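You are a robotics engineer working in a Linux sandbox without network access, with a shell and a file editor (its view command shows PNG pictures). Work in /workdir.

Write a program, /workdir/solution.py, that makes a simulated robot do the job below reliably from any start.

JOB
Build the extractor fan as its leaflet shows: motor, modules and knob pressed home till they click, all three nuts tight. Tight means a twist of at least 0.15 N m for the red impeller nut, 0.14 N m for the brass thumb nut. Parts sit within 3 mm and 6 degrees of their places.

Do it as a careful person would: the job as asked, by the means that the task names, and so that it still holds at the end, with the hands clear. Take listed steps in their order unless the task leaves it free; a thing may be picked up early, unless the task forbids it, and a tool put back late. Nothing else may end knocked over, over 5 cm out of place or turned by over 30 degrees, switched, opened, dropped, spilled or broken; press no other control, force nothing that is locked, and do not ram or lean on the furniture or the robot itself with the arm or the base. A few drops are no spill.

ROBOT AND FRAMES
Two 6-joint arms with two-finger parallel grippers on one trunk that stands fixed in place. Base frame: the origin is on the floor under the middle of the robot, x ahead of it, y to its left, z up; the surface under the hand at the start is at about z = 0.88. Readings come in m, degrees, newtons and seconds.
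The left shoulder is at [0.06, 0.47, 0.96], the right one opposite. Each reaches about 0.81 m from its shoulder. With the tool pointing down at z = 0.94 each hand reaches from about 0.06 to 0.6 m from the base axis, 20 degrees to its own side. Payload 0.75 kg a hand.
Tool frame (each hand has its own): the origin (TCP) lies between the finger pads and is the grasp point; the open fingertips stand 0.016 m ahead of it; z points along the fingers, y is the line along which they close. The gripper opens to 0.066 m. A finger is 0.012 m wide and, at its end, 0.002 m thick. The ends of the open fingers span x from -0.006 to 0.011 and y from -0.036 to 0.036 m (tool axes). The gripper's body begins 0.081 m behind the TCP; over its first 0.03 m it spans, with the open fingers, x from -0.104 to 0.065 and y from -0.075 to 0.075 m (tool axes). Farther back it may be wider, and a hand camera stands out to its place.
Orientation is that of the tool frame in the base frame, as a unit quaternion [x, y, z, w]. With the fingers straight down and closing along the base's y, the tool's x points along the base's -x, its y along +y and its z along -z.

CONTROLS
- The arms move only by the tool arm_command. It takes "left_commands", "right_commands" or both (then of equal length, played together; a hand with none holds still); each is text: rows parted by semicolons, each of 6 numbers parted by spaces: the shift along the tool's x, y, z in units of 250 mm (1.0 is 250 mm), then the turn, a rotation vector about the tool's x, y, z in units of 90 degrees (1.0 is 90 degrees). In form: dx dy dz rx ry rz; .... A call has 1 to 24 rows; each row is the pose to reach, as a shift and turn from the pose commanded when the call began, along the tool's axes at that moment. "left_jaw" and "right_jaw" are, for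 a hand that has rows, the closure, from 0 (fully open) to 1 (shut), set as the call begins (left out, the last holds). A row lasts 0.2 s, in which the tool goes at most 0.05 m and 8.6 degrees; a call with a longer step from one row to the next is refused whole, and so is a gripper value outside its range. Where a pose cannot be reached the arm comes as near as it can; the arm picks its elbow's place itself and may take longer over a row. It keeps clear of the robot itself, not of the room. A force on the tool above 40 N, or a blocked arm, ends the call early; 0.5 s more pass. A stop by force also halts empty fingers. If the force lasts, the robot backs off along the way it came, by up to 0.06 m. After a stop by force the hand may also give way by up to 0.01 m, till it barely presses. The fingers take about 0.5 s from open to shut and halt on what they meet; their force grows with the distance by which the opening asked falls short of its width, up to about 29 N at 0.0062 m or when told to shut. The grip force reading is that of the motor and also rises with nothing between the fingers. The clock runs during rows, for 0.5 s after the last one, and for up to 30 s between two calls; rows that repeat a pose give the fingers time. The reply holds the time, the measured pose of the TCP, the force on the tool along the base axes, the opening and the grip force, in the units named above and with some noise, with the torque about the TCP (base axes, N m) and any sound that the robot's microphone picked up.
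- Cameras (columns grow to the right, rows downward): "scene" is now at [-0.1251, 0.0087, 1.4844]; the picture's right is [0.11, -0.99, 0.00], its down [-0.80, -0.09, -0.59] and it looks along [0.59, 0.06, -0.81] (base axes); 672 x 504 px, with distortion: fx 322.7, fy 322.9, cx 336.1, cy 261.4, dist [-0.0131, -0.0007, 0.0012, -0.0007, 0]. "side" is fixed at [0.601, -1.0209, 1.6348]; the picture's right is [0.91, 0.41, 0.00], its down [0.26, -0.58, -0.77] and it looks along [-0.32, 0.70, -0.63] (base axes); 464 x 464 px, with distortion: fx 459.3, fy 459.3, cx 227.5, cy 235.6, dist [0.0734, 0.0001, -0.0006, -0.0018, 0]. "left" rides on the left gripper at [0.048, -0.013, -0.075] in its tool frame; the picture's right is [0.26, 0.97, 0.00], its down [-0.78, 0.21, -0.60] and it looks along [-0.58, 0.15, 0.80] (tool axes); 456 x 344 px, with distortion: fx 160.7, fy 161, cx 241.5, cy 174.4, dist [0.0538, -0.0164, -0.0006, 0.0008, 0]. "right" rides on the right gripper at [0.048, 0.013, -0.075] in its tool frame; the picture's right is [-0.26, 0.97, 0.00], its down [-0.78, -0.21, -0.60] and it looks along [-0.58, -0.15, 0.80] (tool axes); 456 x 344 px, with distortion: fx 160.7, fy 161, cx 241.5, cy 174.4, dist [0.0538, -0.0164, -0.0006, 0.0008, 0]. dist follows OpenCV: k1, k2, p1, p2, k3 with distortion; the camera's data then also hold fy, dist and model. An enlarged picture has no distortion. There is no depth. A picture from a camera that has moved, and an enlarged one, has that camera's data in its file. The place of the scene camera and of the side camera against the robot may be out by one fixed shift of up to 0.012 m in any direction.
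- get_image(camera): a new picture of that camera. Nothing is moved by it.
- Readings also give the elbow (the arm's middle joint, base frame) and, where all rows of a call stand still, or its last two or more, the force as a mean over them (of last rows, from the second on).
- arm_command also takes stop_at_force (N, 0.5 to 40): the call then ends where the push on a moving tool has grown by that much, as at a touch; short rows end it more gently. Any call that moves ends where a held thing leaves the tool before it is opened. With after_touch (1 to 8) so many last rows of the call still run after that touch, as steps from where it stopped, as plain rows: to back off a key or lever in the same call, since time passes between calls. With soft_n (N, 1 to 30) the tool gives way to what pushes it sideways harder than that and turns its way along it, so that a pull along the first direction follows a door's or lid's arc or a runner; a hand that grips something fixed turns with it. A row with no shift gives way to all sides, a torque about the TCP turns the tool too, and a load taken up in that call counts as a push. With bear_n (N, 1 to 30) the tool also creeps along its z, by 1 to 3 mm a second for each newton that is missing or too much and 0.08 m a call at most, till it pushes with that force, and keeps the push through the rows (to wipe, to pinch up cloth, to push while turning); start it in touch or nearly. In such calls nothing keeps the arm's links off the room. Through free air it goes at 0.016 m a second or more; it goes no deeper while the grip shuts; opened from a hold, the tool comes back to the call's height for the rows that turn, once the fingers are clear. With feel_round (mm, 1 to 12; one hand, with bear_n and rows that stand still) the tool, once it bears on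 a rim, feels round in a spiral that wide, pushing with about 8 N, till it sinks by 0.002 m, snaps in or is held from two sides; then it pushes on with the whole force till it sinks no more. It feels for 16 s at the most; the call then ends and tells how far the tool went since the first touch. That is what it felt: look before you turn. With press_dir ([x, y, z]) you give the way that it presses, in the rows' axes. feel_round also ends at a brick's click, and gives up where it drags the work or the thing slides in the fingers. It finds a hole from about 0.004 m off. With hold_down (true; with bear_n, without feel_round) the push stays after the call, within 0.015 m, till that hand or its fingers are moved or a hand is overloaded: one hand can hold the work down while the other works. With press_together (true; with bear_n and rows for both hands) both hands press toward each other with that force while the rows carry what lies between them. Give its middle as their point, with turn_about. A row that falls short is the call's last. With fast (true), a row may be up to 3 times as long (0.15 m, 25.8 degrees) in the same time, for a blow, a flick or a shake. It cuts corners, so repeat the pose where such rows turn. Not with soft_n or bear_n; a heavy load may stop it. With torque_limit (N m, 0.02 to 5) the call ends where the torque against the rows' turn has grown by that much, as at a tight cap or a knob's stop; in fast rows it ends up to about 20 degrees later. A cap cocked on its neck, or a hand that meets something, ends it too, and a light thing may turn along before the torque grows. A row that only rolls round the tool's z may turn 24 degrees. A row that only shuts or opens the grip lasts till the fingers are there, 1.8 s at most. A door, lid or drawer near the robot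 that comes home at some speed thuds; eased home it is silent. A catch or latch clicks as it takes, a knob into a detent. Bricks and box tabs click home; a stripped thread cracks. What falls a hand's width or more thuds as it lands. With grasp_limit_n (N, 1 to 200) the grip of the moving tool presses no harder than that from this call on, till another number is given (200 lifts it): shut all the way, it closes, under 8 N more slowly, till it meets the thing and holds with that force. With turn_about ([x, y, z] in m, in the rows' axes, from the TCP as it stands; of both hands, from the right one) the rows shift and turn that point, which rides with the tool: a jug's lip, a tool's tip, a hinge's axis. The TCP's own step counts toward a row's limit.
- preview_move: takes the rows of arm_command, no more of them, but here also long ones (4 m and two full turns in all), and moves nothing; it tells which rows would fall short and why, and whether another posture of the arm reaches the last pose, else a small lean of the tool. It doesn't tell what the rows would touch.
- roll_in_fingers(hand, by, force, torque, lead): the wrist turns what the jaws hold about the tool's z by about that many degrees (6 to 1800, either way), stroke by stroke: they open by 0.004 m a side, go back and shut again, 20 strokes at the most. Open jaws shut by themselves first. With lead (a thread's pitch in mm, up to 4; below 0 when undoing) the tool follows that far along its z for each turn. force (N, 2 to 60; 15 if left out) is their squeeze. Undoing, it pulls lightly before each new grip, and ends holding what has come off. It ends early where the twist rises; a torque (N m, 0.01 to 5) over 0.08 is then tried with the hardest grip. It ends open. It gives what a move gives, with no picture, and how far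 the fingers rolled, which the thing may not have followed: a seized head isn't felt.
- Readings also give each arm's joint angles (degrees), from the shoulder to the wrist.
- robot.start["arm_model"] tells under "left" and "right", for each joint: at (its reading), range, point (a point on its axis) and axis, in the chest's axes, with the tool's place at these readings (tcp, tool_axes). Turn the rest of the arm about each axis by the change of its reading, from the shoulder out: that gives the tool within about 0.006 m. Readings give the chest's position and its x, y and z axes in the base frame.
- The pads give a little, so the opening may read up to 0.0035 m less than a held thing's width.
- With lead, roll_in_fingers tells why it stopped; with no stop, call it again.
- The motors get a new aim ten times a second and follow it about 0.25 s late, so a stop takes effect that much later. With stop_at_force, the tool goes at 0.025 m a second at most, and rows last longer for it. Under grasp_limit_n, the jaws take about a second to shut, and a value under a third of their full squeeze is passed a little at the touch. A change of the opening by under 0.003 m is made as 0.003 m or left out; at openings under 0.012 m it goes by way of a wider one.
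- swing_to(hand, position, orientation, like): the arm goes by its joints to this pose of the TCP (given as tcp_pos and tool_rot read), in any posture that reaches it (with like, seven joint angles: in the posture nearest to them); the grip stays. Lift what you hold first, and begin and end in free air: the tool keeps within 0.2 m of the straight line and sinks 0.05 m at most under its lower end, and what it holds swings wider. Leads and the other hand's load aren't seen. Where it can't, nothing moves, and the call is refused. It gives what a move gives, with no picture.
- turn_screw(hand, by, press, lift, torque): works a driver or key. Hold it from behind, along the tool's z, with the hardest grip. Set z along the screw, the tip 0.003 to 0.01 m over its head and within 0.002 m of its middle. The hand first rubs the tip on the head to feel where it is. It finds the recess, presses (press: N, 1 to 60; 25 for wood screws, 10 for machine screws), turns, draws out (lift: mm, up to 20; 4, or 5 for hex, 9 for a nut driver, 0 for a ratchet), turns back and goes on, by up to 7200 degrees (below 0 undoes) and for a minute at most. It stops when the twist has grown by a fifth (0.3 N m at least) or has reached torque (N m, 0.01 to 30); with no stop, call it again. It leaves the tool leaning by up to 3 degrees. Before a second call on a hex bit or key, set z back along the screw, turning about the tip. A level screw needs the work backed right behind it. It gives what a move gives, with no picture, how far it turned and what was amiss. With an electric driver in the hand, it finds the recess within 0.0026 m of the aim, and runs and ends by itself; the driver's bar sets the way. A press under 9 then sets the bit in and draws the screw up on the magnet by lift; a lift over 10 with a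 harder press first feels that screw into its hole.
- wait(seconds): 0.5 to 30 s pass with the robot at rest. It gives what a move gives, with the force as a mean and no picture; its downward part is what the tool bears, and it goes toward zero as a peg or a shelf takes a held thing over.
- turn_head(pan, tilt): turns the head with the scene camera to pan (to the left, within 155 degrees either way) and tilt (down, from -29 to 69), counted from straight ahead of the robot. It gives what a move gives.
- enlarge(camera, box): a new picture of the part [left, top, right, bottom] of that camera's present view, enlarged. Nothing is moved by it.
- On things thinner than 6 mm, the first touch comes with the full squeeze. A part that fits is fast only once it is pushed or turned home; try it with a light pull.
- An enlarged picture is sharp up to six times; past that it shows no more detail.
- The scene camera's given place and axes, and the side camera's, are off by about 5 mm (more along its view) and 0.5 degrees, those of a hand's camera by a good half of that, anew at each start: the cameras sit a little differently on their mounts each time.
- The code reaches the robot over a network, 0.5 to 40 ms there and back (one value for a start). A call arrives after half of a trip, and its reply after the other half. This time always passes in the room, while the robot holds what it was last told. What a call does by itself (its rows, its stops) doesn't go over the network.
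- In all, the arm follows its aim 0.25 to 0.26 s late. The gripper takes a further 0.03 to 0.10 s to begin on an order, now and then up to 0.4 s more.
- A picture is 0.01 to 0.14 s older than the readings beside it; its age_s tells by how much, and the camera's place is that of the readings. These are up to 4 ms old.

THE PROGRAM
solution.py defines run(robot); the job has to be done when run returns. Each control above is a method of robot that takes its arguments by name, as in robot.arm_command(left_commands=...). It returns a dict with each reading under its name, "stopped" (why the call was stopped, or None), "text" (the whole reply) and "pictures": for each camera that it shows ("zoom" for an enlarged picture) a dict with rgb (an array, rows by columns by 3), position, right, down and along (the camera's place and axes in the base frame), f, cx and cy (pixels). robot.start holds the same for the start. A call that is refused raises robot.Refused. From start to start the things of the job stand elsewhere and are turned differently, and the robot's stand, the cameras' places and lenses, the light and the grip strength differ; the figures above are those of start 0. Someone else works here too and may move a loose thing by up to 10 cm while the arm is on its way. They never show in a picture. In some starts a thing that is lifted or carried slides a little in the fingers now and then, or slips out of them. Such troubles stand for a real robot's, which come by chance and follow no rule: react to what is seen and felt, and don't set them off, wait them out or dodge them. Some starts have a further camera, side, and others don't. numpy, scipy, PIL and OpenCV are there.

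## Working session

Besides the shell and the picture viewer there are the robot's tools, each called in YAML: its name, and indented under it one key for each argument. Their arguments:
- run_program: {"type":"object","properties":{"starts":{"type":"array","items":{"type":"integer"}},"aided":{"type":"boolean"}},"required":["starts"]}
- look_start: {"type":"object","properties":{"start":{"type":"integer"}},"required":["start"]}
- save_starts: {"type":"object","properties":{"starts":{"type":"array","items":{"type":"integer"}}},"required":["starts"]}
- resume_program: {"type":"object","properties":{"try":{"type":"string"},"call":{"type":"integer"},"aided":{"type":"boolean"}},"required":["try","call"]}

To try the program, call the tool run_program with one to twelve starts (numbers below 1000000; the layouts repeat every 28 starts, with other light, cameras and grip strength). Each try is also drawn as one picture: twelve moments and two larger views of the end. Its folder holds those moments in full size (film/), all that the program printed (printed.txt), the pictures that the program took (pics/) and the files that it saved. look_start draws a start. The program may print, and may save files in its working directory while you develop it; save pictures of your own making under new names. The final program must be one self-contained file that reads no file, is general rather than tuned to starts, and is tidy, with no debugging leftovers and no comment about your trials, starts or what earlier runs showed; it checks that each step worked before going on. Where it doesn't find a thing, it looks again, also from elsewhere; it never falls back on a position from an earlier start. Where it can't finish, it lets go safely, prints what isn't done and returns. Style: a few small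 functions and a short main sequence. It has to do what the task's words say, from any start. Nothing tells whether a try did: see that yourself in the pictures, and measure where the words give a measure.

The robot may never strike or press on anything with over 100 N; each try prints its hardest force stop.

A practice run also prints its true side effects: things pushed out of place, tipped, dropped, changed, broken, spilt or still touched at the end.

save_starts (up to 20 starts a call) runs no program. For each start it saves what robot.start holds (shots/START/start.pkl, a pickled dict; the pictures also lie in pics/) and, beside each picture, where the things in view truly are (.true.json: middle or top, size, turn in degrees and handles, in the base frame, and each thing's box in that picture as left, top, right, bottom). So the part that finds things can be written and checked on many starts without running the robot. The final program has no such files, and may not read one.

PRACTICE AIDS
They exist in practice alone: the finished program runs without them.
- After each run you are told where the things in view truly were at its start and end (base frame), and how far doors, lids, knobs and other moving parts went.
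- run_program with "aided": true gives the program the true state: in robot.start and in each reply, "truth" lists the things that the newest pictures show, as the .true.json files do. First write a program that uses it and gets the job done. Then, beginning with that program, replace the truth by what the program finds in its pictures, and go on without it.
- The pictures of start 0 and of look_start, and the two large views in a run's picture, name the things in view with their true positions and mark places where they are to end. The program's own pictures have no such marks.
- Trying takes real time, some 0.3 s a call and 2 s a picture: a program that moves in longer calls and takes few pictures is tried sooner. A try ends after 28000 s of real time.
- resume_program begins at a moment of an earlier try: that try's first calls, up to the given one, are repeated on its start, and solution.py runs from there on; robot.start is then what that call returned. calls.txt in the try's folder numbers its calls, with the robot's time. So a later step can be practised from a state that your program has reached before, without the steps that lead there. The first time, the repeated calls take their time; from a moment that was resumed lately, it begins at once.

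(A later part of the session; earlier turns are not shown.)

```bash
cd /workdir && cat src/a_geom.py src/b_shape.py src/c_parts.py
```

```text
from functools import cache

import cv2
import numpy as np
from scipy import ndimage
from scipy.spatial.transform import Rotation

MM = 0.001
X, Y, Z = np.eye(3)
inv = np.linalg.inv
norm = np.linalg.norm


# ---------------------------------------------------------------- poses

def pose(turn=None, at=(0, 0, 0)):
    T = np.eye(4)
    T[:3, :3] = np.eye(3) if turn is None else turn
    T[:3, 3] = at
    return T


def shift(by):
    return pose(at=by)


def rot(vector):
    """Rotation matrix of a rotation vector in degrees."""
    return cv2.Rodrigues(np.radians(np.asarray(vector, float)))[0]


def rotvec(turn):
    return Rotation.from_matrix(turn[:3, :3]).as_rotvec(degrees=True)


def turn_about(point, vector):
    turn = rot(vector)
    return pose(turn, point - turn @ point)


def apply(T, points):
    return points @ T[:3, :3].T + T[:3, 3]


def unit(v):
    return v / (norm(v, axis=-1, keepdims=True) + 1e-12)


def heading(v):
    return np.degrees(np.arctan2(v[1], v[0]))


def toward(degrees):
    return np.array([np.cos(np.radians(degrees)), np.sin(np.radians(degrees)), 0.0])


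def wrap(degrees, period=360):
    return (degrees + period / 2) % period - period / 2


def angle(a, b):
    return np.degrees(np.arctan2(norm(np.cross(a, b)), a @ b))


def swing(a, b):
    """The smallest rotation vector that takes direction a to direction b."""
    return unit(np.cross(a, b)) * angle(a, b)


def between(A, B, share):
    turn = rot(rotvec(B[:3, :3] @ A[:3, :3].T) * share) @ A[:3, :3]
    return pose(turn, A[:3, 3] + (B[:3, 3] - A[:3, 3]) * share)


# ---------------------------------------------------------------- shapes

class Shape:
    """A part in its own frame: solid pieces, and points along the edges that show in pictures.

    It is described in millimetres and kept in metres."""

    FACES = ((0, 1, 2, 3), (4, 5, 6, 7), (0, 1, 5, 4), (1, 2, 6, 5), (2, 3, 7, 6), (3, 0, 4, 7))

    def __init__(self, spacing=2.0):
        self.spacing = spacing
        self.edges = np.zeros((0, 9))  # point, direction along the edge, direction away from the solid
        self.rods = []
        self.tubes = np.zeros((0, 6))
        self.blocks = np.zeros((0, 6, 4))
        self.corners = np.zeros((0, 3))
        self.hulls = []

    def _mark(self, points, along, away):
        rows = np.hstack(np.broadcast_arrays(points * MM, unit(along), unit(away)))
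        self.edges = np.vstack([self.edges, rows])

    def line(self, a, b, away):
        a, b = np.asarray(a, float), np.asarray(b, float)
        n = max(int(norm(b - a) / self.spacing), 1)
        self._mark(a + np.outer((np.arange(n) + 0.5) / n, b - a), b - a, np.asarray(away, float))
        return self

    def circle(self, r, z, at=(0, 0), side=1):
        turns = np.linspace(0, 360, max(int(6.3 * r / self.spacing), 16), endpoint=False)
        out = np.array([toward(a) for a in turns])
        self._mark(out * r + [*at, z], np.cross(Z, out), out * side)
        return self

    def rectangle(self, a, b, z, at=(0, 0), side=1):
        c = np.array([[a, b, 0], [-a, b, 0], [-a, -b, 0], [a, -b, 0]], float)
        for p, q in zip(c, np.roll(c, -1, 0)):
            self.line(p + [*at, z], q + [*at, z], (p + q) * side)
        return self

    def tube(self, r, z0, z1, at=(0, 0), hole=0, rims=(0, 1), sides=True):
        self.tubes = np.vstack([self.tubes, np.array([*at, z0, z1, r, hole]) * MM])
        ring = np.array([toward(a) for a in range(0, 360, 20)]) * r + [*at, 0]
        self.corners = np.vstack([self.corners, (ring + z0 * Z) * MM, (ring + z1 * Z) * MM])
        if sides:
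            self.rods.append(np.array([*at, z0, z1, r]) * MM)
        for z in np.array([z0, z1])[list(rims)]:
            self.circle(r, z, at)
            if hole:
                self.circle(hole, z, at, -1)
        return self

    def block(self, corners, edges=()):
        """A convex piece between two quadrangles; edges are pairs of its corners."""
        c = np.asarray(corners, float)
        planes = []
        for i, j, k, _ in self.FACES:
            n = unit(np.cross(c[j] - c[i], c[k] - c[i]))
            n = n if n @ (c[i] - c.mean(0)) > 0 else -n
            planes.append([*n, (c @ n).max() * MM])
        self.blocks = np.concatenate([self.blocks, [planes]])
        self.corners = np.vstack([self.corners, c * MM])
        self.hulls.append(c * MM)
        for i, j in edges:
            away, along = (c[i] + c[j]) / 2 - c.mean(0), unit(c[j] - c[i])
            self.line(c[i], c[j], away - along * (away @ along))
        return self

    def slab(self, a, b, z0, z1, at=(0, 0)):
        signs = ((1, 1), (-1, 1), (-1, -1), (1, -1))
        return self.block([[at[0] + i * a, at[1] + j * b, z] for z in (z0, z1) for i, j in signs])

    def box(self, a, b, z0, z1, at=(0, 0), wall=0, inner_foot=True):
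        if wall:
            for s in (-1, 1):
                self.slab(wall / 2, b, z0, z1, (at[0] + s * (a - wall / 2), at[1]))
                self.slab(a, wall / 2, z0, z1, (at[0], at[1] + s * (b - wall / 2)))
            for z in (z1, z0)[:1 + inner_foot]:
                self.rectangle(a - wall, b - wall, z, at, -1)
        else:
            self.slab(a, b, z0, z1, at)
        self.rectangle(a, b, z0, at).rectangle(a, b, z1, at)
        for i in (-1, 1):
            for j in (-1, 1):
                x, y = at[0] + i * a, at[1] + j * b
                self.line((x, y, z0), (x, y, z1), (i, j, 0))
        return self

    def skin(self, spacing):
        """Points all over the surface, that many millimetres apart."""
        def steps(length):
            return np.linspace(0, 1, int(length / MM / spacing) + 2)

        patches = []
        for a, b, c, d in (hull[list(face)] for hull in self.hulls for face in self.FACES):
            u, v = steps(max(norm(b - a), norm(c - d)))[:, None, None], steps(max(norm(d - a), norm(c - b)))[:, None]
            patches.append(((a + u * (b - a)) * (1 - v) + (d + u * (c - d)) * v).reshape(-1, 3))
        for x, y, z0, z1, r, hole in self.tubes:
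            rings = [(r, z0 + (z1 - z0) * t) for t in steps(z1 - z0)]
            rings += [(hole + (r - hole) * t, z) for t in steps(r - hole) for z in (z0, z1)]
            for radius, z in rings:
                t = 2 * np.pi * steps(2 * np.pi * radius)
                patches.append(np.column_stack([x + radius * np.cos(t), y + radius * np.sin(t), z + 0 * t]))
        points = np.vstack(patches)
        return points[np.unique(np.round(points / (0.5 * spacing * MM)), axis=0, return_index=True)[1]]

    def edges_from(self, eye):
        """The fixed edges and the outlines of the round pieces, as seen from eye."""
        rows = [self.edges]
        for x, y, z0, z1, r in self.rods:
            d = eye - [x, y, eye[2]]
            if norm(d) > 1.5 * r:
                n = max(int((z1 - z0) / MM / self.spacing), 2)
                heights = z0 + (np.arange(n) + 0.5) / n * (z1 - z0)
                for s in (-1, 1):
                    out = toward(heading(d) + s * np.degrees(np.arccos(r / norm(d))))
                    points = out * r + [x, y, 0] + np.outer(heights, Z)
                    rows.append(np.hstack(np.broadcast_arrays(points, Z, out)))
        return np.vstack(rows)

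    def cuts(self, a, b, grow=-0.05 * MM):
        """Which of the segments from a to b pass through the shape, grown by that much."""
        d = b - a + 1e-9
        hit = np.zeros(len(d), bool)
        if len(self.blocks):
            normals, offsets = self.blocks[..., :3].reshape(-1, 3), self.blocks[..., 3].ravel()
            rate = (d @ normals.T).reshape(len(d), -1, 6)
            t = (offsets + grow - a @ normals.T).reshape(len(d), -1, 6) / rate
            enter = np.where(rate < 0, t, 0).max(2).clip(min=0)
            leave = np.where(rate > 0, t, 1).min(2).clip(max=1)
            hit |= (enter < leave).any(1)
        if len(self.tubes):
            x, y, z0, z1, r, hole = self.tubes.T
            ta, tb = (z0 - grow - a[:, 2:]) / d[:, 2:], (z1 + grow - a[:, 2:]) / d[:, 2:]
            enter, leave = np.minimum(ta, tb).clip(min=0), np.maximum(ta, tb).clip(max=1)
            px, py, dx, dy = a[:, :1] - x, a[:, 1:2] - y, d[:, :1], d[:, 1:2]
            nearest = np.clip(-(px * dx + py * dy) / (dx * dx + dy * dy), enter, leave)
            near, first, last = (np.hypot(px + t * dx, py + t * dy) for t in (nearest, enter, leave))
            hit |= ((enter < leave) & (near < r + grow) & (np.maximum(first, last) > hole - grow)).any(1)
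        return hit


# ---------------------------------------------------------------- the fan's parts and the gripper

SEAT, STUDS = (-27, 0), ((75, 50), (-75, -50))
GREEN_SOCKET, BLUE_SOCKET, ROUND_SOCKET = (47, 40), (60, -2), (58, -43)
WIDEST = 0.066
DOWN = np.diag([-1.0, 1, -1])
FINGERTIP = 15.9
PAD_MIDDLE = 3.4


def housing_shape():
    s = Shape(2.5).slab(87, 62, 0, 3).box(90, 65, 0, 25, wall=3, inner_foot=False).rectangle(87, 62, 3, side=-1)
    for at in (GREEN_SOCKET, BLUE_SOCKET):
        s.box(17.5, 12.5, 3, 10, at, wall=3)
    s.tube(26.5, 3, 10, SEAT, hole=22.5).tube(13.2, 3, 10, ROUND_SOCKET, hole=10.4)
    for at in STUDS:
        s.tube(5, 3, 32, at).tube(2.8, 32, 90, at, rims=(1,))
    return s


def impeller_shape():
    s = Shape().tube(15.7, 0, 28, hole=4.2, rims=(1,))
    blade = np.array([[x, y, 8.3 + 0.4 * y] for x, y in ((13, -4.9), (41.2, -14.7), (41.2, 14.4), (13, 4.8))])
    for k in range(7):
        corners = blade @ rot(Z * k * 360 / 7).T
        s.block(np.vstack([corners - 1.2 * Z, corners]), [(4, 5), (5, 6), (6, 7)])
    return s


def motor_shape():
    s = Shape(1.5).tube(22, 0.4, 21.9).tube(21, 21.9, 23, rims=(1,), sides=False).tube(3.5, 23, 61)
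    return s.circle(22.1, 7.8).circle(22.1, 16.7).circle(17.85, 23).circle(19.05, 23)


def cover_shape():
    s = Shape(3).box(90, 65, 0, 53).tube(17, 53, 67, SEAT, rims=(1,))
    for k, r in enumerate((44.4, 37.6, 34.2, 30.6, 26.8)):
        s.circle(r, 53, SEAT, (-1) ** (k + 1))
    for at in STUDS:
        s.circle(3.5, 53, at, -1)
    return s.circle(4.1, 53, BLUE_SOCKET, -1)


def brass_nut_shape():
    return Shape(1).tube(11, 0.5, 12.2, hole=3.3, rims=(0,)).tube(10.3, 12.2, 13, hole=3.3, rims=(1,), sides=False)


def capacitor_shape():
    s = Shape(1.5).tube(8.9, 0, 1, rims=(0,), sides=False).tube(10, 1, 41, rims=())
    return s.tube(8.9, 41, 42, rims=(1,), sides=False)


def finger_sections(gap, side):
    """The corners of a finger's cross-sections, from its tip to the gripper's body."""
    sections = ((FINGERTIP, -1.8, 8.55, 0, 0.62), (-34.6, -19.6, 18.9, 5, 22.2), (-50, -24, 30, 6, 29), (-81, -24, 31, 8, 30))
    return np.array([[[x, side * (gap / MM / 2 + u), z] for x, u in ((a, near), (b, near), (b, far), (a, far))]
                     for z, a, b, near, far in sections])


def finger_shape(gap, pieces=(0, 1, 2)):
    s = Shape(1.5)
    for side in (-1, 1):
        sections = finger_sections(gap, side)
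        for k in pieces:
            s.block(np.vstack(sections[k:k + 2]), [(0, 1), (0, 4), (2, 6)] if k == 0 else [])
    return s


@cache
def gripper_points(gap):
    """Points on the fingers' front halves, and on the rest of the hand with its cameras."""
    body = finger_shape(gap, (1,)).slab(33, 75, -112, -81).slab(38, 23, -130, -84, (-70, 0))
    body.slab(17, 28, -98, -73, (50, 0)).slab(36, 36, -235, -215)
    return finger_shape(gap, (0,)).skin(4), body.skin(9)


class Part:
    """A part of the fan: its shape, its place in the housing, how it is gripped, and where it is."""

    def __init__(self, name, shape, home=(0, 0, 0), depth=0, grips=(), leans=(0,), round=True, pad=PAD_MIDDLE):
        self.name, self.shape, self.round = name, shape, round
        self.home, self.depth = shift(np.array(home) * MM), depth * MM
        self.spins = np.array([pose(rot(Z * a)) for a in range(0, 360, 15 if round else 360)])
        self.grips = [Grip(*grip, lean, pad) for grip in grips for lean in leans]
        self.skin, self.coarse = shape.skin(1.8), shape.skin(8)
        self.middle = (shape.corners.min(0) + shape.corners.max(0)) / 2
        self.radius = norm(shape.corners - self.middle, axis=1).max()
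        self.T, self.mounted = None, False

    @property
    def centre(self):
        return apply(self.T, self.middle)

    @property
    def corners(self):
        return apply(self.T, self.shape.corners)

    def resting(self, turn, point):
        """The pose in which the part, turned so, rests on the level of a point with its middle above it."""
        corners = (self.shape.corners - self.middle) @ turn.T
        return pose(turn, point - turn @ self.middle - Z * corners[:, 2].min())

    def unspun(self, T):
        """The same pose, with a round part turned about its axis so that its y is level."""
        up = T[2, :3]
        return T @ pose(rot(Z * heading(up))) if self.round and up[2] < 0.995 else T


class Grip:
    """A pose of the tool in a part's frame: the pads lie on a point, and the tool leans from the part's axis."""

    DEPTH = 11

    def __init__(self, point, direction, width, lean, pad):
        self.point, self.width, self.lean = np.array(point) * MM, width * MM, lean
        self.opening = min(self.width + 16 * MM, WIDEST)
        turn = rot(Z * direction) @ rot(Y * lean) @ DOWN
        self.T = pose(turn, self.point - turn @ [pad * MM, 0, self.DEPTH * MM])


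def fan_parts():
    """The housing, and the parts in the order in which they go on."""
    some = (0, 12, -12, 24, -24, 34, -34)
    every = (*some, 45, -45, 56, -56, 70, -70, 90, -90, 110, -110)

    def faces(*heights):
        return [((0, 0, z), a, (18, 28)[a // 90 % 2]) for z in heights for a in (0, 90, 180, 270)]

    def brass_nut(at):
        return Part("brass nut", brass_nut_shape(), (*at, 78), 13, [((0, 0, 8), 0, 22)], every, pad=0)

    hub = [((*SEAT, 60), a, 34) for a in range(0, 360, 15)]
    humidity = Shape(1.5).box(13.7, 8.8, 0.2, 42.8)
    timer = Shape(1.5).box(13.7, 8.7, 0.2, 58.2).tube(3, 58.2, 85)
    return Part("housing", housing_shape(), round=False), [
        Part("duct ring", Shape(3).tube(52, 0, 47.6, hole=48.7), (*SEAT, 3), 13, [((0, 50.4, 37), 0, 3.3)], some),
        Part("motor", motor_shape(), (*SEAT, 3), 7, [((0, 0, 15), 0, 44)], every),
        Part("impeller", impeller_shape(), (*SEAT, 26), 39, [((0, 0, 22), 0, 31.5)], some),
        Part("red nut", Shape(1).tube(12, 0.6, 14.9), (*SEAT, 54), 11, [((0, 0, 8.5), 0, 24)], every, pad=0),
        Part("humidity module", humidity, (*GREEN_SOCKET, 3), 7, faces(33, 23), every, round=False),
        Part("capacitor", capacitor_shape(), (*ROUND_SOCKET, 3), 7, [((0, 0, z), 0, 20) for z in (33, 23)], every),
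        Part("timer module", timer, (*BLUE_SOCKET, 3), 7, faces(48, 34), every, round=False),
        Part("cover", cover_shape(), (0, 0, 25), 16, hub, some, round=False),
        brass_nut(STUDS[0]), brass_nut(STUDS[1]),
        Part("knob", Shape(1).tube(9, 0.6, 13.9), (*BLUE_SOCKET, 79), 9, [((0, 0, 8.5), 0, 18)], every)]
```

```bash
cd /workdir && cat src/d_view.py src/e_kin.py src/f_arm.py
```

```text
# ---------------------------------------------------------------- pictures and fitting

class View:
    """A picture, the pose of its camera, and the (shape, pose) pairs that may hide things in it."""

    def __init__(self, picture, camera=None, screens=()):
        axes = np.column_stack([picture["right"], picture["down"], picture["along"]])
        self.given = pose(Rotation.from_matrix(axes).as_matrix(), picture["position"])
        self.camera = self.given if camera is None else camera
        self.screens = list(screens)
        self.f = np.array([picture["f"], picture.get("fy", picture["f"])])
        self.centre = np.array([picture["cx"], picture["cy"]])
        self.dist = np.asarray(picture.get("dist", np.zeros(5)), float)
        self.rgb = cv2.GaussianBlur(picture["rgb"].astype(np.float32), (0, 0), 0.7)
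        self.size = np.array(self.rgb.shape[1::-1])
        self.dx = cv2.Scharr(self.rgb, -1, 1, 0) / 32
        self.dy = cv2.Scharr(self.rgb, -1, 0, 1) / 32
        self.grain = max(float(np.median(norm(self.dx, axis=2))), 0.5)
        self._fields = {}

    @property
    def eye(self):
        return self.camera[:3, 3]

    def project(self, points):
        q = (points - self.eye) @ self.camera[:3, :3]
        xy = q[..., :2] / np.maximum(q[..., 2:], 0.005)
        if self.dist.any():
            k1, k2, p1, p2, _ = self.dist
            x, y = xy[..., 0], xy[..., 1]
            r2 = np.minimum(x * x + y * y, 4.0)
            xy = xy * (1 + k1 * r2 + k2 * r2 * r2)[..., None] + np.stack(
                [2 * p1 * x * y + p2 * (r2 + 2 * x * x), p1 * (r2 + 2 * y * y) + 2 * p2 * x * y], -1)
        return xy * self.f + self.centre

    def rays(self, pixels):
        matrix = np.array([[self.f[0], 0, self.centre[0]], [0, self.f[1], self.centre[1]], [0, 0, 1]])
        xy = cv2.undistortPoints(np.reshape(pixels, (-1, 1, 2)).astype(float), matrix, self.dist)[:, 0]
        return np.column_stack([xy, np.ones(len(xy))]) @ self.camera[:3, :3].T

    def ground(self, pixels, z):
        """Where the rays through these pixels meet the level plane at height z."""
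        d = self.rays(pixels)
        return self.eye + d * (z - self.eye[2]) / np.minimum(d[:, 2:], -1e-3)

    def scale(self, point):
        """Pixels a metre at that point."""
        return self.f[0] / max((point - self.eye) @ self.camera[:3, 2], 0.02)

    def shows(self, points, others=(), margin=3):
        uv = self.project(points)
        seen = ((uv > margin) & (uv < self.size - 1 - margin)).all(1)
        seen &= (points - self.eye) @ self.camera[:3, 2] > 0.01
        for shape, T, grow in [(s, T, 1.5 * MM) for s, T in self.screens] + [(s, T, -0.05 * MM) for s, T in others]:
            if seen.any():
                back = inv(T)
                seen[seen] = ~shape.cuts(apply(back, points[seen]), apply(back, self.eye), grow)
        return seen

    def outline(self, shape, T, others=()):
        """The visible edge points of a shape and their directions, in the shape's frame."""
        rows = shape.edges_from(apply(inv(T), self.eye))
        rows = rows[self.shows(apply(T, rows[:, :3] + 0.15 * MM * rows[:, 6:]), [(shape, T), *others])]
        return rows[:, :3], rows[:, 3:6]

    def trace(self, points, along, T):
        """Pixels and normals of edge points."""
        uv = self.project(apply(T, points))
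        tangent = unit(self.project(apply(T, points + 0.1 * MM * along)) - uv)
        return uv, tangent[:, ::-1] * [-1, 1]

    def field(self, blur):
        """The direction of the edges at each pixel, as cosine and sine of the doubled angle."""
        if blur not in self._fields:
            xx, yy, xy = ((a * b).sum(2) for a, b in ((self.dx, self.dx), (self.dy, self.dy), (self.dx, self.dy)))
            power = xx + yy
            level = power + cv2.GaussianBlur(power, (0, 0), 2.0) + (2.5 * self.grain) ** 2
            field = 1.5 * np.dstack([xx - yy, 2 * xy]) / level[..., None]
            self._fields[blur] = cv2.GaussianBlur(field, (0, 0), blur) * np.sqrt(1 + blur * blur / 2)
        return self._fields[blur]

    def agreement(self, uv, normals, blur):
        """How well the picture's edges at these pixels run the way that the normals say."""
        field = sample(self.field(blur), uv)
        nx, ny = normals[..., 0], normals[..., 1]
        return field[..., 0] * (nx * nx - ny * ny) + field[..., 1] * 2 * nx * ny

    def nearest_edges(self, uv, normals, reach):
        """For each edge point, the distance along its normal to an edge in the picture, and a weight."""
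        steps = np.arange(-np.ceil(reach) - 1, np.ceil(reach) + 1.1, 0.5)
        line = uv[:, None] + steps[:, None] * normals[:, None]
        side = normals[:, None, ::-1] * [-1, 1]
        dx, dy = (sum(sample(g, line + k * side) for k in (-1.2, 0, 1.2)) / 3 for g in (self.dx, self.dy))
        nx, ny = normals[:, None, :1], normals[:, None, 1:]
        across, along = norm(dx * nx + dy * ny, axis=2), norm(dx * ny - dy * nx, axis=2)
        left, mid, right = across[:, :-2], across[:, 1:-1], across[:, 2:]
        strength = mid ** 2 / (mid ** 2 + (2.5 * self.grain) ** 2 + (0.3 * across.max(1, keepdims=True)) ** 2)
        strength *= (mid > left) & (mid >= right) & (along[:, 1:-1] < 0.6 * mid)
        best = (strength * np.exp(-(steps[1:-1] / reach) ** 2)).argmax(1)
        a, b, c, weight = (v[np.arange(len(uv)), best] for v in (left, mid, right, strength))
        return steps[1:-1][best] + np.clip(0.25 * (a - c) / np.minimum(a - 2 * b + c, -1e-6), -0.5, 0.5), weight


def sample(image, uv):
    flat = uv.reshape(-1, 2).astype(np.float32)
    grid = np.resize(flat, (len(flat) // 512 + 1, 512, 2))
    values = cv2.remap(image, grid, None, cv2.INTER_LINEAR).reshape(len(grid) * 512, -1)
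    return values[:len(flat)].reshape(*uv.shape[:-1], -1)


def leeway(turn, move, axes=None):
    """The spread of a pose: degrees about and millimetres along three axes."""
    axes = np.eye(3) if axes is None else axes[:3, :3]
    spread = np.zeros((6, 6))
    spread[:3, :3], spread[3:, 3:] = axes * turn, axes * move * MM
    return spread


def nudged(T, pivot, twist):
    return shift(twist[3:]) @ turn_about(pivot, twist[:3]) @ T


class Search:
    """Coarse matching: the outline moves over the picture as far as the spread of its pose allows."""

    def __init__(self, view, shape, T, spread, pivot, others=()):
        points, along = view.outline(shape, T, others)
        pick = np.linspace(0, len(points) - 1, min(len(points), 240)).astype(int)
        points, along = points[pick], along[pick]
        self.view = view
        self.uv, self.normals = view.trace(points, along, T)
        _, sizes, self.basis = np.linalg.svd(spread / np.repeat([[1], [MM]], 3, 0), full_matrices=False)
        self.basis = self.basis[sizes > 1e-6]
        moved = [view.project(apply(nudged(T, pivot, 0.1 * spread @ z), points)) for z in self.basis]
        self.flow = ((np.array(moved) - self.uv) * 10).astype(np.float32)

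    def scores(self, z, blur):
        uv = self.uv.astype(np.float32) + np.tensordot(z.astype(np.float32), self.flow, 1)
        return self.view.agreement(uv, self.normals, blur).mean(-1) - 0.004 * (z * z).sum(-1)

    def shifts(self, keep):
        """The best shifts of the whole outline, and the width of the grid that they lie on."""
        common = self.flow.mean(1)
        cover = common.T @ common + 0.25 * np.eye(2)
        step = max(round(np.sqrt(cover.diagonal().max()) / 5), 1)
        du, dv = (np.arange(-n, n + 1) * step for n in np.ceil(3 * np.sqrt(cover.diagonal()) / step))
        z = np.stack(np.meshgrid(du, dv), -1) @ inv(cover) @ common.T
        score = self.scores(z, 0.6 * step + 0.4)
        peaks = score == ndimage.maximum_filter(score, 3)
        return z[peaks][np.argsort(-score[peaks])[:keep]], step

    def candidates(self, keep):
        if len(self.uv) < 8:
            return []
        z, step = self.shifts(8)
        across = (self.flow * self.normals).sum(2) / np.sqrt(len(self.uv))
        ways, sizes, _ = np.linalg.svd(across, full_matrices=False)
        random = np.random.default_rng(0)
        for jitter in np.geomspace(2 * step + 2, 1.0, 6):
            steps = random.normal(size=(900, len(sizes))) * np.minimum(jitter / 2 / (sizes + 1e-6), 0.8)
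            z = np.vstack([z, z[np.arange(900) % len(z)] + steps * random.random((900, 1)) * 1.6 @ ways.T])
            z = z[np.argsort(-self.scores(z, round(0.3 * jitter + 0.6, 1)))[:150]]
            apart = norm((z[:, None] - z) @ ways * sizes, axis=2) > max(0.4 * jitter, 1.2)
            z = z[(apart | np.triu(np.ones_like(apart))).all(1)][:16]
        return z[:keep] @ self.basis


class Fit:
    """The pose near T at which a shape's edges match those of the views best."""

    def __init__(self, views, shape, T, spread, pivot=None, others=(), start=None, reach=3.0):
        pivot = apply(T, shape.corners.mean(0)) if pivot is None else pivot
        z = np.zeros(spread.shape[1]) if start is None else start.copy()
        self.score, self.count, self.information = 0.0, 0, np.eye(len(z))
        for r in (reach, 0.7 * reach, 0.4 * reach + 1, 2.0, 1.5):
            self.T = nudged(T, pivot, spread @ z)
            terms = [self._terms(v, shape, spread, pivot + (spread @ z)[3:], others, r) for v in views]
            J, gap, weight = (np.concatenate(t) for t in zip(*terms))
            if len(gap) < 8:
                return
            step = np.zeros(len(z))
            for width in (r, r / 2, r / 3):
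                w = weight / (1 + ((gap - J @ step) / width) ** 2) ** 2 / max(r / 2, 1) ** 2
                self.information = J.T @ (J * w[:, None]) + np.eye(len(z))
                step = np.linalg.solve(self.information, J.T @ (w * gap) - z)
            z += step
        self.T, self.z, self.count = nudged(T, pivot, spread @ z), z, len(gap)
        self.score = float((weight * np.exp(-((gap - J @ step) / 1.2) ** 2)).mean())

    def _terms(self, view, shape, spread, pivot, others, reach):
        points, along = view.outline(shape, self.T, others)
        if not len(points):
            return np.zeros((0, spread.shape[1])), np.zeros(0), np.zeros(0)
        uv, normals = view.trace(points, along, self.T)
        world = apply(self.T, points)
        slope = np.stack([((view.project(world + 1e-5 * e) - uv) * normals).sum(1) * 1e5 for e in (X, Y, Z)], 1)
        J = np.hstack([np.radians(np.cross(world - pivot, slope)), slope]) @ spread
        return (J, *view.nearest_edges(uv, normals, reach))


def register(views, shape, T, spread, pivot=None, others=(), keep=2):
    """Like Fit, but from farther off."""
    pivot = apply(T, shape.corners.mean(0)) if pivot is None else pivot
    starts = [*Search(views[0], shape, T, spread, pivot, others).candidates(keep)] or [None]
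    return max((Fit(views, shape, T, spread, pivot, others, z) for z in starts), key=lambda fit: fit.score)


# ---------------------------------------------------------------- arm kinematics

TOOL_AXES = np.array([[0.0, 0, 1], [0, 1, 0], [-1, 0, 0]])


class Chain:
    """The six joints of an arm: waist, shoulder, elbow, forearm roll, wrist pitch and wrist roll."""

    LOW = np.array([-170, -80, 32, -120, 14, -168])
    HIGH = np.array([170, 62, 160, 120, 122, 168])

    def __init__(self, model, chest):
        points = np.array(model["point"]) + chest
        self.shoulder = points[1]
        self.upper = norm(points[3] - points[1])
        self.fore = norm(points[5] - points[3])
        self.hand = norm(np.array(model["tcp"]) + chest - points[5])
        self.crook = 90 - np.degrees(np.arcsin((points[3] - points[1])[2] / self.upper)) - model["at"][1]

    def frames(self, q):
        """A point on each joint's axis, the axes, and the pose of the tool."""
        links = (0 * X, self.upper * rot(self.crook * Y) @ Z, self.fore * X, 0 * X, self.hand * X, 0 * X)
        turn, at, points, axes = np.eye(3), self.shoulder, [], []
        for axis, value, link in zip((Z, Y, Y, X, Y, X), q - [0, 0, 90, 0, 0, 0], links):
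            points.append(at)
            axes.append(turn @ axis)
            turn = turn @ rot(axis * value)
            at = at + turn @ link
        return np.array(points), np.array(axes), pose(turn @ TOOL_AXES, at)

    def tool(self, q):
        return self.frames(q)[2]

    def jacobian(self, q, point=None):
        """Degrees of turn and metres of travel at the point, for a degree of each joint."""
        points, axes, T = self.frames(q)
        point = T[:3, 3] if point is None else point
        return np.hstack([axes, np.radians(np.cross(axes, point - points))]).T

    def joints(self, T):
        """The joint angles for one pose or a stack of poses; out of reach, the arm is stretched."""
        w = T[..., :3, 3] - self.hand * T[..., :3, 2] - self.shoulder
        waist, span = np.arctan2(w[..., 1], w[..., 0]), norm(w, axis=-1)
        rise = np.arcsin(w[..., 2] / span)
        a, b = self.upper, self.fore
        upper = rise + np.arccos(np.clip((a * a + span ** 2 - b * b) / (2 * a * span), -1, 1))
        fore = rise - np.arccos(np.clip((b * b + span ** 2 - a * a) / (2 * b * span), -1, 1))
        c, s, cf, sf = np.cos(waist), np.sin(waist), np.cos(fore), np.sin(fore)
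        back = np.stack([c * cf, s * cf, sf, -s, c, 0 * c, -c * sf, -s * sf, cf], -1).reshape(*c.shape, 3, 3)
        m = back @ T[..., :3, :3] @ TOOL_AXES.T
        q = np.degrees(np.stack([
            waist, np.pi / 2 - upper, upper - fore, np.arctan2(m[..., 1, 0], -m[..., 2, 0]),
            np.arccos(m[..., 0, 0].clip(-1, 1)), np.arctan2(m[..., 0, 1], m[..., 0, 2])], -1))
        return q + np.array([0, -1, 1, 0, 0, 0]) * self.crook

    def margin(self, T):
        """Degrees by which the joints stay inside their useful range."""
        q = self.joints(T)
        return np.minimum(q - self.LOW, self.HIGH - q).min(-1)

    def reaching(self, T):
        """The pose, leaned towards the shoulder as far as it takes to get there."""
        axis = toward(heading(T[:3, 3] - self.shoulder) - 90)
        poses = np.array([turn_about(T[:3, 3], axis * lean) @ T for lean in range(0, 50, 2)])
        return poses[np.argmax(self.joints(poses)[:, 2] > self.LOW[2] - 4)]


# ---------------------------------------------------------------- the arms

class Arm:
    """One arm. Its poses are true ones: the motors' readings with the joints' offsets added."""

    SLACK = np.array([0.15, 0.75, 0.5, 0.2, 0.35, 0.15])  # degrees by which the aim leads a moving joint
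    SOFTNESS = np.array([0.32, 0.34, 0.31, 0.75, 0.85, 3.15])  # degrees for each N m

    def __init__(self, rig, side):
        self.rig, self.side = rig, side
        self.chain = Chain(rig.reply["arm_model"][side], np.array(rig.reply["chest position"]))
        self.given_mount = inv(self.read) @ View(rig.reply["pictures"][side]).given
        self.mount = self.given_mount
        self.offsets = np.zeros(6)
        self.leads = np.array([-self.SLACK, self.SLACK])
        self.held, self.grip = None, None

    def reading(self, name):
        return np.array(self.rig.reply[f"{self.side}_{name}"])

    @property
    def read(self):
        return pose(Rotation.from_quat(self.reading("tool_rot")).as_matrix(), self.reading("tcp_pos"))

    @property
    def q(self):
        return self.chain.joints(self.read) + self.offsets

    @property
    def T(self):
        return self.chain.tool(self.q)

    @property
    def gap(self):
        return float(self.reading("finger_gap"))

    def lead(self):
        """By how much the aim of each joint is ahead of it, from the motors' torque."""
        points, axes, _ = self.chain.frames(self.q)
        torque = np.r_[(axes[:3] * np.cross(points[4] - points[:3], self.reading("wrist_force"))).sum(1),
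                       axes[3:] @ self.reading("moment")]
        return -self.SOFTNESS * torque

    def command(self, aims, gap=None, **options):
        """Sends one call whose rows are these joint aims."""
        back = inv(self.chain.tool(self.q - self.offsets + self.lead()))
        steps = [back @ self.chain.tool(q - self.offsets) for q in aims]
        rows = [" ".join(f"{v:.5f}" for v in [*(D[:3, 3] / 0.25), *(rotvec(D) / 90)]) for D in steps]
        options[f"{self.side}_commands"] = ";".join(rows)
        if gap is not None:
            options[f"{self.side}_jaw"] = float(np.clip(1 - gap / WIDEST, 0, 1))
        return self.rig.call("arm_command", **options)

    def follow(self, path, pace=1.0, rest=0, **options):
        """Goes through a list of joint angles, each joint's aim leading by its friction."""
        lead, at = self.lead(), self.q
        aims, ways = [at + lead], np.zeros(6, int)
        for q in path:
            moving = abs(q - at) > 0.04
            ways = np.where(moving, q > at, ways)
            lead = np.where(moving, self.leads[ways, range(6)], lead)
            at = np.where(moving, q, at)
            aims.append(q + lead)
        rows = self.paced(aims, pace)
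        rows += rows[-1:] * rest
        for calls_left in range((len(rows) - 1) // 24, -1, -1):
            count = -(-len(rows) // (calls_left + 1))
            before = self.q
            reply = self.command(rows[:count], **options)
            rows = rows[count:]
            if reply["stopped"]:
                return reply
        if not options.keys() & {"bear_n", "stop_at_force"}:
            moved = np.flatnonzero((self.q - before) * (2 * ways - 1) > 0.3)
            self.leads[ways[moved], moved] += 0.3 * (self.lead() - self.leads[ways, range(6)])[moved]
        return reply

    def paced(self, aims, pace):
        """Evenly spaced rows along a path of joint aims."""
        fine = np.vstack([np.linspace(a, b, int(abs(b - a).max() / 2) + 2)[1:] for a, b in zip(aims, aims[1:])])
        fine = np.vstack([aims[0], fine])
        poses = [self.chain.tool(q) for q in fine]
        steps = [max(norm(B[:3, 3] - A[:3, 3]) / 0.038, norm(rotvec(inv(A) @ B)) / 7.2) for A, B in zip(poses, poses[1:])]
        clock = np.r_[0, np.cumsum(steps)] / pace
        times = np.linspace(0, clock[-1], int(clock[-1]) + 2)[1:]
        return list(np.column_stack([np.interp(times, clock, column) for column in fine.T]))

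    def straight(self, T):
        """Joint angles along the straight way to a pose."""
        start = self.T
        n = int(max(norm(T[:3, 3] - start[:3, 3]) / (6 * MM), norm(rotvec(inv(start) @ T)) / 4)) + 1
        return [self.chain.joints(between(start, T, (k + 1) / n)) for k in range(n)]

    def line(self, T, pace=0.35, **options):
        return self.follow(self.straight(T), pace, **options)

    def miss(self, T):
        """Millimetres by which the fingertips are off a pose; height and turn count less."""
        tip = FINGERTIP * MM * Z
        off = (apply(self.T, tip) - apply(T, tip)) / MM
        return norm([*off[:2], 0.6 * off[2], 0.6 * norm(rotvec(inv(self.T) @ T))])

    def settle(self, T, within=1.0, tries=4):
        for _ in range(tries):
            if self.miss(T) < within:
                break
            self.line(T, rest=1)

    def set_gap(self, gap, rows=3, **options):
        return self.command([self.q + self.lead()] * rows, gap, **options)

    def view(self, points=None):
        """A picture of the hand's camera; with points, an enlarged one that takes them in."""
        picture = self.rig.picture(self.side, self.blank(), points)
        view = View(picture, screens=[(finger_shape(self.gap), np.eye(4))])
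        view.q = self.chain.joints(view.given @ inv(self.given_mount))
        return self.placed(view)

    def placed(self, view):
        view.tool = self.chain.tool(view.q + self.offsets)
        view.camera = view.tool @ self.mount
        view.screens = [(view.screens[0][0], view.tool)]
        return view

    def blank(self):
        """The camera where it is now, for telling where things would show."""
        view = self.rig.lenses[self.side]
        view.camera = self.T @ self.mount
        return view
```

```bash
cd /workdir && cat src/g_rig.py src/h_room.py src/i_plan.py src/k_hands.py
```

```text
# ---------------------------------------------------------------- the robot and what it knows of itself

class Trouble(Exception):
    """A step went wrong."""


class Rig:
    """The robot, with one running estimate of its joints' offsets, its head's error and the housing's place."""

    def __init__(self, robot):
        self.robot, self.reply = robot, robot.start
        self.lenses = {name: View(picture) for name, picture in robot.start["pictures"].items()}
        self.arms = [Arm(self, "left"), Arm(self, "right")]
        self.housing, self.parts = fan_parts()
        self.board = None
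        self.sounds = []
        joints = [0.8, 1.0, 1.0, 1.8, 1.5, 2.0]
        self.doubt = np.diag([*joints, *joints, 0.5, 0.5, 0.5, 8 * MM, 8 * MM, 8 * MM, 0, 0, 0])

    def call(self, name, **options):
        try:
            self.reply = getattr(self.robot, name)(**options)
        except self.robot.Refused as refusal:
            raise Trouble(f"{name} was refused: {refusal}") from None
        self.sounds += [line for line in self.reply["text"].splitlines() if line.startswith("sound")]
        return self.reply

    def picture(self, camera, lens, points=None):
        if points is None:
            return self.robot.get_image(camera=camera)["pictures"][camera]
        uv = lens.project(points)
        half = lens.size / 2 * np.clip((np.ptp(uv, axis=0) / lens.size).max() * 1.1, 0.16, 0.99)
        middle = np.clip((uv.min(0) + uv.max(0)) / 2, half, lens.size - half)
        box = [int(v) for v in (*(middle - half), *(middle + half))]
        return self.robot.enlarge(camera=camera, box=box)["pictures"]["zoom"]

    def view(self, points=None):
        """A picture of the scene camera; with points, an enlarged one that takes them in."""
        lens = self.lenses["scene"]
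        return View(self.picture("scene", lens, points), lens.camera)

    def others(self, *left_out):
        """The shapes and poses of the things that may hide another."""
        for arm in self.arms:
            if arm.held:
                arm.held.T = arm.T @ arm.grip
        return [(p.shape, p.T) for p in (self.housing, *self.parts) if p.T is not None and p not in left_out]

    def move_housing(self, T):
        self.housing.T = T
        for part in self.parts:
            if part.mounted:
                part.T = T @ part.home

    def doubt_housing(self, turn, move):
        """The housing may have shifted by so many degrees and millimetres."""
        spread = self.doubt @ self.doubt.T + np.diag(np.r_[np.zeros(18), turn, move * MM, move * MM] ** 2)
        self.doubt = np.linalg.cholesky(spread)

    def effects(self, eye, arm=None, q=None):
        """How each unknown shifts the housing as a camera at eye sees it."""
        effects = np.zeros((6, 21))
        if arm:
            first = 6 * self.arms.index(arm)
            effects[:, first:first + 6] = -arm.chain.jacobian(q, eye)
        else:
            effects[:, 12:18] = -np.eye(6)
        effects[:, 18] = [*Z, *np.radians(np.cross(Z, eye - self.housing.T[:3, 3]))]
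        effects[3:5, 19:] = np.eye(2)
        return effects

    def sight_housing(self, views, arm=None, least=0.45):
        """Fits the housing in a camera's views and learns from it. Gives its pose as that camera sees it."""
        eye, before = views[0].eye.copy(), views[0].camera
        effects = self.effects(eye, arm, views[0].q + arm.offsets if arm else None)
        spread = np.hstack([effects @ self.doubt, leeway(0.15, 0.6) if arm else leeway(0.03, 1.0)])
        fit = register(views, self.housing.shape, self.housing.T, spread, eye, self.others(self.housing))
        if fit.score < least or fit.count < 60:
            return None
        change = self.doubt @ fit.z[:21]
        self.doubt = self.doubt @ np.linalg.cholesky(inv(fit.information)[:21, :21])
        for each, offsets in zip(self.arms, change[:12].reshape(2, 6)):
            each.offsets = each.offsets + offsets
        head = self.lenses["scene"]
        head.camera = nudged(head.camera, head.eye, change[12:18])
        self.move_housing(nudged(self.housing.T, self.housing.T[:3, 3], np.r_[0, 0, change[18:], 0]))
        for view in views:
            view.camera = arm.placed(view).camera if arm else head.camera
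        self.fit = fit
        return views[0].camera @ inv(before) @ fit.T


# ---------------------------------------------------------------- free space

COUNTER, BOARD = 0.880, 0.889
BOARD_SHAPE = Shape(6).box(110, 380, -9, 0)
KEEP_OUT = (  # x from, x to, y from, y to (from the board's middle) and height of what stands round the board
    (0.130, 0.182, -0.145, 0.065, 0.897), (0.128, 0.21, -0.44, -0.17, 0.912), (0.128, 0.197, 0.120, 0.190, 0.977),
    (0.195, 0.6, -0.44, 0.11, 0.96), (0.22, 0.6, -0.44, -0.13, 1.02), (0.225, 0.6, 0.11, 0.40, 1.11),
    (0.34, 0.6, -0.9, 0.9, 1.40), (-0.1, 0.12, -0.9, -0.41, 1.15), (0.12, 0.6, -0.9, -0.42, 0.96),
    (0.22, 0.6, -0.9, -0.42, 1.15))


class Terrain:
    """The height of everything on the counter, but for some parts left out."""

    CELL = 2 * MM
    CORNER, SIZE = np.array([-0.1, -0.9]), np.array([500, 900])
    MARGINS = ((1, 1.0), (3, 2.5), (6, 10), (10, 22))  # cells sideways, millimetres upward

    def __init__(self, rig, *left_out):
        self.heights = np.full(self.SIZE, COUNTER, np.float32)
        for x0, x1, y0, y1, top in ((-0.11, 0.11, -0.38, 0.38, BOARD), *KEEP_OUT):
            outline = self.cells(apply(rig.board, np.array([[x0, y0, 0], [x1, y0, 0], [x1, y1, 0], [x0, y1, 0]])))
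            patch = cv2.fillConvexPoly(np.zeros_like(self.heights), outline[:, ::-1].astype(np.int32), top)
            self.heights = np.maximum(self.heights, patch)
        held = [arm.held for arm in rig.arms]
        for part in (rig.housing, *rig.parts):
            if part.T is not None and part not in (*left_out, *held):
                points = apply(part.T, part.skin)
                np.maximum.at(self.heights, tuple(self.cells(points).T), points[:, 2].astype(np.float32))
        self.maps = [cv2.dilate(self.heights, cv2.getStructuringElement(cv2.MORPH_ELLIPSE, (2 * n + 1,) * 2)) + up * MM
                     for n, up in self.MARGINS]

    def cells(self, points):
        return np.clip(np.rint((points[..., :2] - self.CORNER) / self.CELL), 0, self.SIZE - 1).astype(np.int32)

    def lack(self, poses, points, level):
        """For each pose, how much higher it would have to be to keep the points clear."""
        lacks = [np.zeros(0)]
        for chunk in np.array_split(poses.astype(np.float32), len(poses) // 500 + 1):
            placed = points.astype(np.float32) @ chunk[:, :3, :3].transpose(0, 2, 1) + chunk[:, None, :3, 3]
            cells = self.cells(placed)
            lacks.append((self.maps[level][cells[..., 0], cells[..., 1]] - placed[..., 2]).max(1, initial=-1))
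        return np.concatenate(lacks)

    def admits(self, poses, gap, level=0):
        """Which poses of the tool are free; level 1 asks for more room."""
        tips, body = gripper_points(round(gap, 3))
        free = np.ones(len(poses), bool)
        for points, margin in ((body[::23], level + 1), (tips[::11], level), (body, level + 1), (tips, level)):
            free[free] = self.lack(poses[free], points, margin) < 0
        return free


def travel(arm, goal, **options):
    """Goes by the joints to a pose, high enough to pass over what lies between."""
    chain, start, end = arm.chain, arm.q, arm.chain.joints(goal)
    poses = np.array([chain.tool(q) for q in np.linspace(start, end, int(abs(end - start).max() / 2.5) + 3)])
    points = np.vstack(gripper_points(round(max(arm.gap, options.get("gap", 0)), 2)))
    if arm.held:
        points = np.vstack([points, apply(arm.grip, arm.held.coarse)])
    lack = Terrain(arm.rig).lack(poses, points, 3)
    height = max((poses[:, 2, 3] + lack)[lack > 0], default=0)

    def raised(T, share=1.0):
        return chain.joints(chain.reaching(shift(Z * max(height - T[2, 3], 0) * share) @ T))

    shares = np.linspace(0, 1, 5)
    path = [raised(poses[0], s) for s in shares] + [raised(T) for T in poses] + [raised(goal, s) for s in shares[::-1]]
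    if arm.follow(path, rest=1, **options)["stopped"]:
        raise Trouble(f"the {arm.side} arm was stopped on its way")


def park(arm):
    """Folds the arm back, out of the other one's way and out of the head's view."""
    waist = 25 if arm.side == "left" else -25
    travel(arm, arm.chain.tool(np.array([waist, -42, 103, 0, 112, 0])))


def tool_turn(yaw, lean=0, towards=0):
    """The fingers point down, turned by yaw, and then lean out in the direction towards."""
    return rot(-lean * toward(towards + 90)) @ rot(Z * yaw) @ DOWN


def vantages(arm, target, distances):
    """Free poses from which the hand's camera sees a point, just ahead of the fingers."""
    out = heading(target - arm.chain.shoulder)
    turns = [tool_turn(out + yaw, lean, out + aside) for yaw in range(-150, 151, 30)
             for lean, aside in ((0, 0), (15, 0), (20, -60), (20, 60), (30, 0), (35, -30), (35, 30), (45, 0))]
    poses = np.array([pose(turn, target - turn[:, 2] * d) for turn in turns for d in distances])
    poses = poses[arm.chain.margin(poses) > 4]
    return poses[Terrain(arm.rig).admits(poses, WIDEST, 2)]


def calibrate(arm):
    """Learns the camera's place from the fingers, and the joints' offsets from a few views of the housing."""
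    rig = arm.rig
    poses = vantages(arm, apply(rig.housing.T, 0.02 * Z), (0.11, 0.15, 0.2))
    for k in range(4):
        joints = arm.chain.joints(poses)
        spreads = [rig.effects(T[:3, 3], arm, q) @ rig.doubt / np.repeat([[0.15], [0.6 * MM]], 3, 0) for T, q in zip(poses, joints)]
        worth = [np.linalg.slogdet(s @ s.T + np.eye(6))[1] for s in spreads] - abs(joints - arm.q).max(1) / 80
        travel(arm, poses[np.argmax(worth)], gap=WIDEST)
        if k == 0:
            find_mount(arm)
        rig.sight_housing([arm.view(apply(rig.housing.T, rig.housing.shape.corners))], arm)


def find_mount(arm):
    fingers = finger_shape(arm.gap)
    view = arm.view(apply(arm.T, fingers.edges[fingers.edges[:, 2] > -0.025, :3]))
    view.screens = []
    fit = register([view], fingers, view.tool, leeway(0.3, 2.5), view.eye, keep=5)
    if fit.score < 0.35:
        raise Trouble(f"the {arm.side} camera does not show the fingers")
    arm.mount = inv(fit.T) @ view.camera
    arm.fit = fit


# ---------------------------------------------------------------- choosing grips and stopovers

STANDOFF = 0.035


def grip_costs(arm, part, grip, placements, terrain, rise=0.015):
    """For each placement of the part, the best pose of the tool with this grip, and what speaks against it."""
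    tools = (placements[:, None] @ part.spins @ grip.T).reshape(-1, 4, 4)
    cost = np.full(len(tools), np.inf)
    k = np.flatnonzero((tools[:, 2, 2] < -0.5) & (abs(tools[:, 2, 1]) < 0.45))
    back = shift(-STANDOFF * Z)
    margin = np.min([arm.chain.margin(T) for T in (tools[k], shift(rise * Z) @ tools[k], tools[k] @ back)], axis=0)
    k, margin = k[margin > 0], margin[margin > 0]
    cost[k] = 1 + 2 * np.exp(-margin / 8) + 3 * (1 + tools[k, 2, 2]) + 8 * tools[k, 2, 1] ** 2
    cost[k] += 0.2 * (arm.chain.joints(tools[k])[:, 5] / 180) ** 2 + (abs(grip.lean) / 90) ** 2
    for T, level, penalty in ((tools, 0, np.inf), (tools @ back, 0, np.inf), (tools, 1, 1.5)):
        k = k[np.isfinite(cost[k])]
        cost[k[~terrain.admits(T[k], grip.opening, level)]] += penalty
    cost, tools = cost.reshape(len(placements), -1), tools.reshape(len(placements), -1, 4, 4)
    best = cost.argmin(1)
    return cost[range(len(best)), best], tools[range(len(best)), best]


def stopovers(rig, part, terrain):
    """Free places on the board, with the part upright or on its side."""
    headings = range(0, 360, 30)
    turns = [rot(Z * a) for a in headings[:1 if part.round else None]]
    if part.grips[-1].lean < -90 and part.T[2, 2] < -0.5:
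        turns += [rot(Z * a) @ rot((Y if part.round else X) * -90) for a in headings]
    spots = apply(rig.board, np.array([[x, y, 0] for x in np.arange(-4, 5) * 0.021 for y in np.arange(-17, 18) * 0.021]))
    places = np.array([shift(spot) @ T for T in (part.resting(turn, 0 * Z) for turn in turns) for spot in spots])
    places = places[terrain.lack(places, part.coarse, 2) < (Terrain.MARGINS[2][1] + 1) * MM]
    return places[np.random.default_rng(0).permutation(len(places))[:700]]


def plan(rig, part, goal=None):
    """The first move of the cheapest way to bring a part home: arm, grip, the tool's pose, and a stopover or None."""
    terrain = Terrain(rig, part)
    holds = [(arm, grip) for arm in rig.arms for grip in part.grips]
    here = [grip_costs(arm, part, grip, part.unspun(part.T)[None], terrain) for arm, grip in holds]
    first = np.array([cost[0] for cost, _ in here])
    last = home_costs(rig, part, holds, terrain)
    if (first + last).min() > 7 and np.isfinite(first.min()) and np.isfinite(last.min()):
        places = stopovers(rig, part, terrain)
        table = np.array([grip_costs(arm, part, grip, places, terrain)[0] for arm, grip in holds])
        onward = last
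        for _ in range(3):
            via = table + (table + onward[:, None]).min(0) + 2 * norm(places[:, :2, 3] - part.T[:2, 3], axis=1) + 2
            onward = np.minimum(last, via.min(1, initial=np.inf))
        k = (first + onward).argmin()
        if onward[k] < last[k] and np.isfinite(first[k]):
            return *holds[k], here[k][1][0], places[via[k].argmin()]
    k = (first + last).argmin()
    return (*holds[k], here[k][1][0], None) if np.isfinite(first[k] + last[k]) else None


def home_costs(rig, part, holds, terrain):
    steepest = 0 if "nut" in part.name else 34
    home = (rig.housing.T @ part.home)[None]
    return np.array([grip_costs(arm, part, grip, home, terrain, part.depth + 8 * MM)[0][0] + (grip.lean / 20) ** 2
                     if abs(grip.lean) <= steepest else np.inf for arm, grip in holds])


# ---------------------------------------------------------------- picking and placing

def look_at(arm, part):
    """Refines the pose of a part in front of the hand's camera; tells whether it is there."""
    view = arm.view(part.centre + (part.corners - part.centre) * (1 + 0.008 / part.radius))
    spread = leeway(3, np.array([3, 3, 1.5]))
    fit = register([view], part.shape, part.T, spread, others=arm.rig.others(part))
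    arm.fit = fit
    if fit.score < 0.42:
        return False
    part.T = fit.T
    return True


def look_in_hand(arm):
    """Refines the pose of the held part in the fingers; tells whether it is still there."""
    part = arm.held
    others = arm.rig.others(part)
    view = arm.view(part.centre + (part.corners - part.centre) * (1 + 0.004 / part.radius))
    spread = leeway(np.array([2, 4, 2]), np.array([2, 0.7, 2]), view.tool)
    fit = register([view], part.shape, view.tool @ arm.grip, spread, apply(view.tool, Grip.DEPTH * MM * Z), others)
    arm.fit = fit
    if fit.score < 0.35:
        return False
    arm.grip = inv(view.tool) @ fit.T
    return True


def aligned(part, T, like):
    """The pose T of a part, with a round part turned about its axis to be most like another pose."""
    if not part.round:
        return T
    return pose(rot(swing(like[:3, 2], T[:3, 2])) @ like[:3, :3], T[:3, 3])


def pick(arm, part, grip, tool):
    """Goes to the part, looks at it from near by, grips it and lifts it."""
    planned = tool @ inv(grip.T)
    travel(arm, tool @ shift(-STANDOFF * Z), gap=grip.opening)
    for back in (14 * MM, 0):
        if not look_at(arm, part):
            raise Trouble(f"the {part.name} is not where it was")
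        tool = aligned(part, part.T, planned) @ grip.T
        arm.line(tool @ shift(-back * Z), rest=1)
    arm.settle(tool, 1.3, 3)
    before = aligned(part, part.T, planned) if part.round and part.name != "impeller" else part.T
    arm.set_gap(0, 5, grasp_limit_n=200)
    if abs(arm.gap - grip.width) > 4.5 * MM:
        raise Trouble(f"the fingers missed the {part.name}")
    arm.held, arm.grip, arm.hold = part, inv(arm.T) @ before, grip
    arm.line(shift(15 * MM * Z) @ arm.T)
    arm.line(arm.chain.reaching(shift(20 * MM * Z) @ arm.T), 0.6, rest=1)
    if not look_in_hand(arm):
        raise Trouble(f"the {part.name} is not in the fingers")


def tool_for(arm, T, rise=0.015):
    """The best pose of the tool that puts the held part at T."""
    part = arm.held
    cost, tools = grip_costs(arm, part, arm.hold, T[None], Terrain(arm.rig), rise)
    if not np.isfinite(cost[0]):
        raise Trouble(f"there is no room to put the {part.name} down")
    return aligned(part, T, tools[0] @ arm.grip) @ inv(arm.grip)


def release(arm):
    """Opens the fingers and draws them back."""
    part, grip = arm.held, arm.hold
    part.T, arm.held = arm.T @ arm.grip, None
    arm.set_gap(grip.opening)
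    arm.line(arm.T @ shift(-STANDOFF * Z), rest=1)


def set_down(arm, T):
    tool = tool_for(arm, T)
    travel(arm, shift(15 * MM * Z) @ tool)
    look_in_hand(arm)
    tool = aligned(arm.held, T, tool @ arm.grip) @ inv(arm.grip)
    arm.line(shift(4 * MM * Z) @ tool, rest=1)
    arm.line(shift(-2 * MM * Z) @ tool, 0.1, rest=1)
    release(arm)


def hover(arm):
    """Brings the held part to just above its place. Gives the tool's pose with the part home."""
    rig, part = arm.rig, arm.held
    tool = tool_for(arm, rig.housing.T @ part.home, part.depth + 8 * MM)
    travel(arm, arm.chain.reaching(shift((part.depth + 22 * MM) * Z) @ tool))
    for above in (8 * MM, 2.5 * MM):
        if not look_in_hand(arm):
            raise Trouble(f"the {part.name} is not in the fingers")
        housing = rig.sight_housing([arm.view(rig.housing.corners)], arm)
        if housing is None:
            raise Trouble("the housing is not where it was")
        tool = aligned(part, housing @ part.home, tool @ arm.grip) @ inv(arm.grip)
        arm.line(shift((part.depth + above) * Z) @ tool, rest=1)
    arm.settle(shift((part.depth + above) * Z) @ tool, 0.9)
    return tool
```

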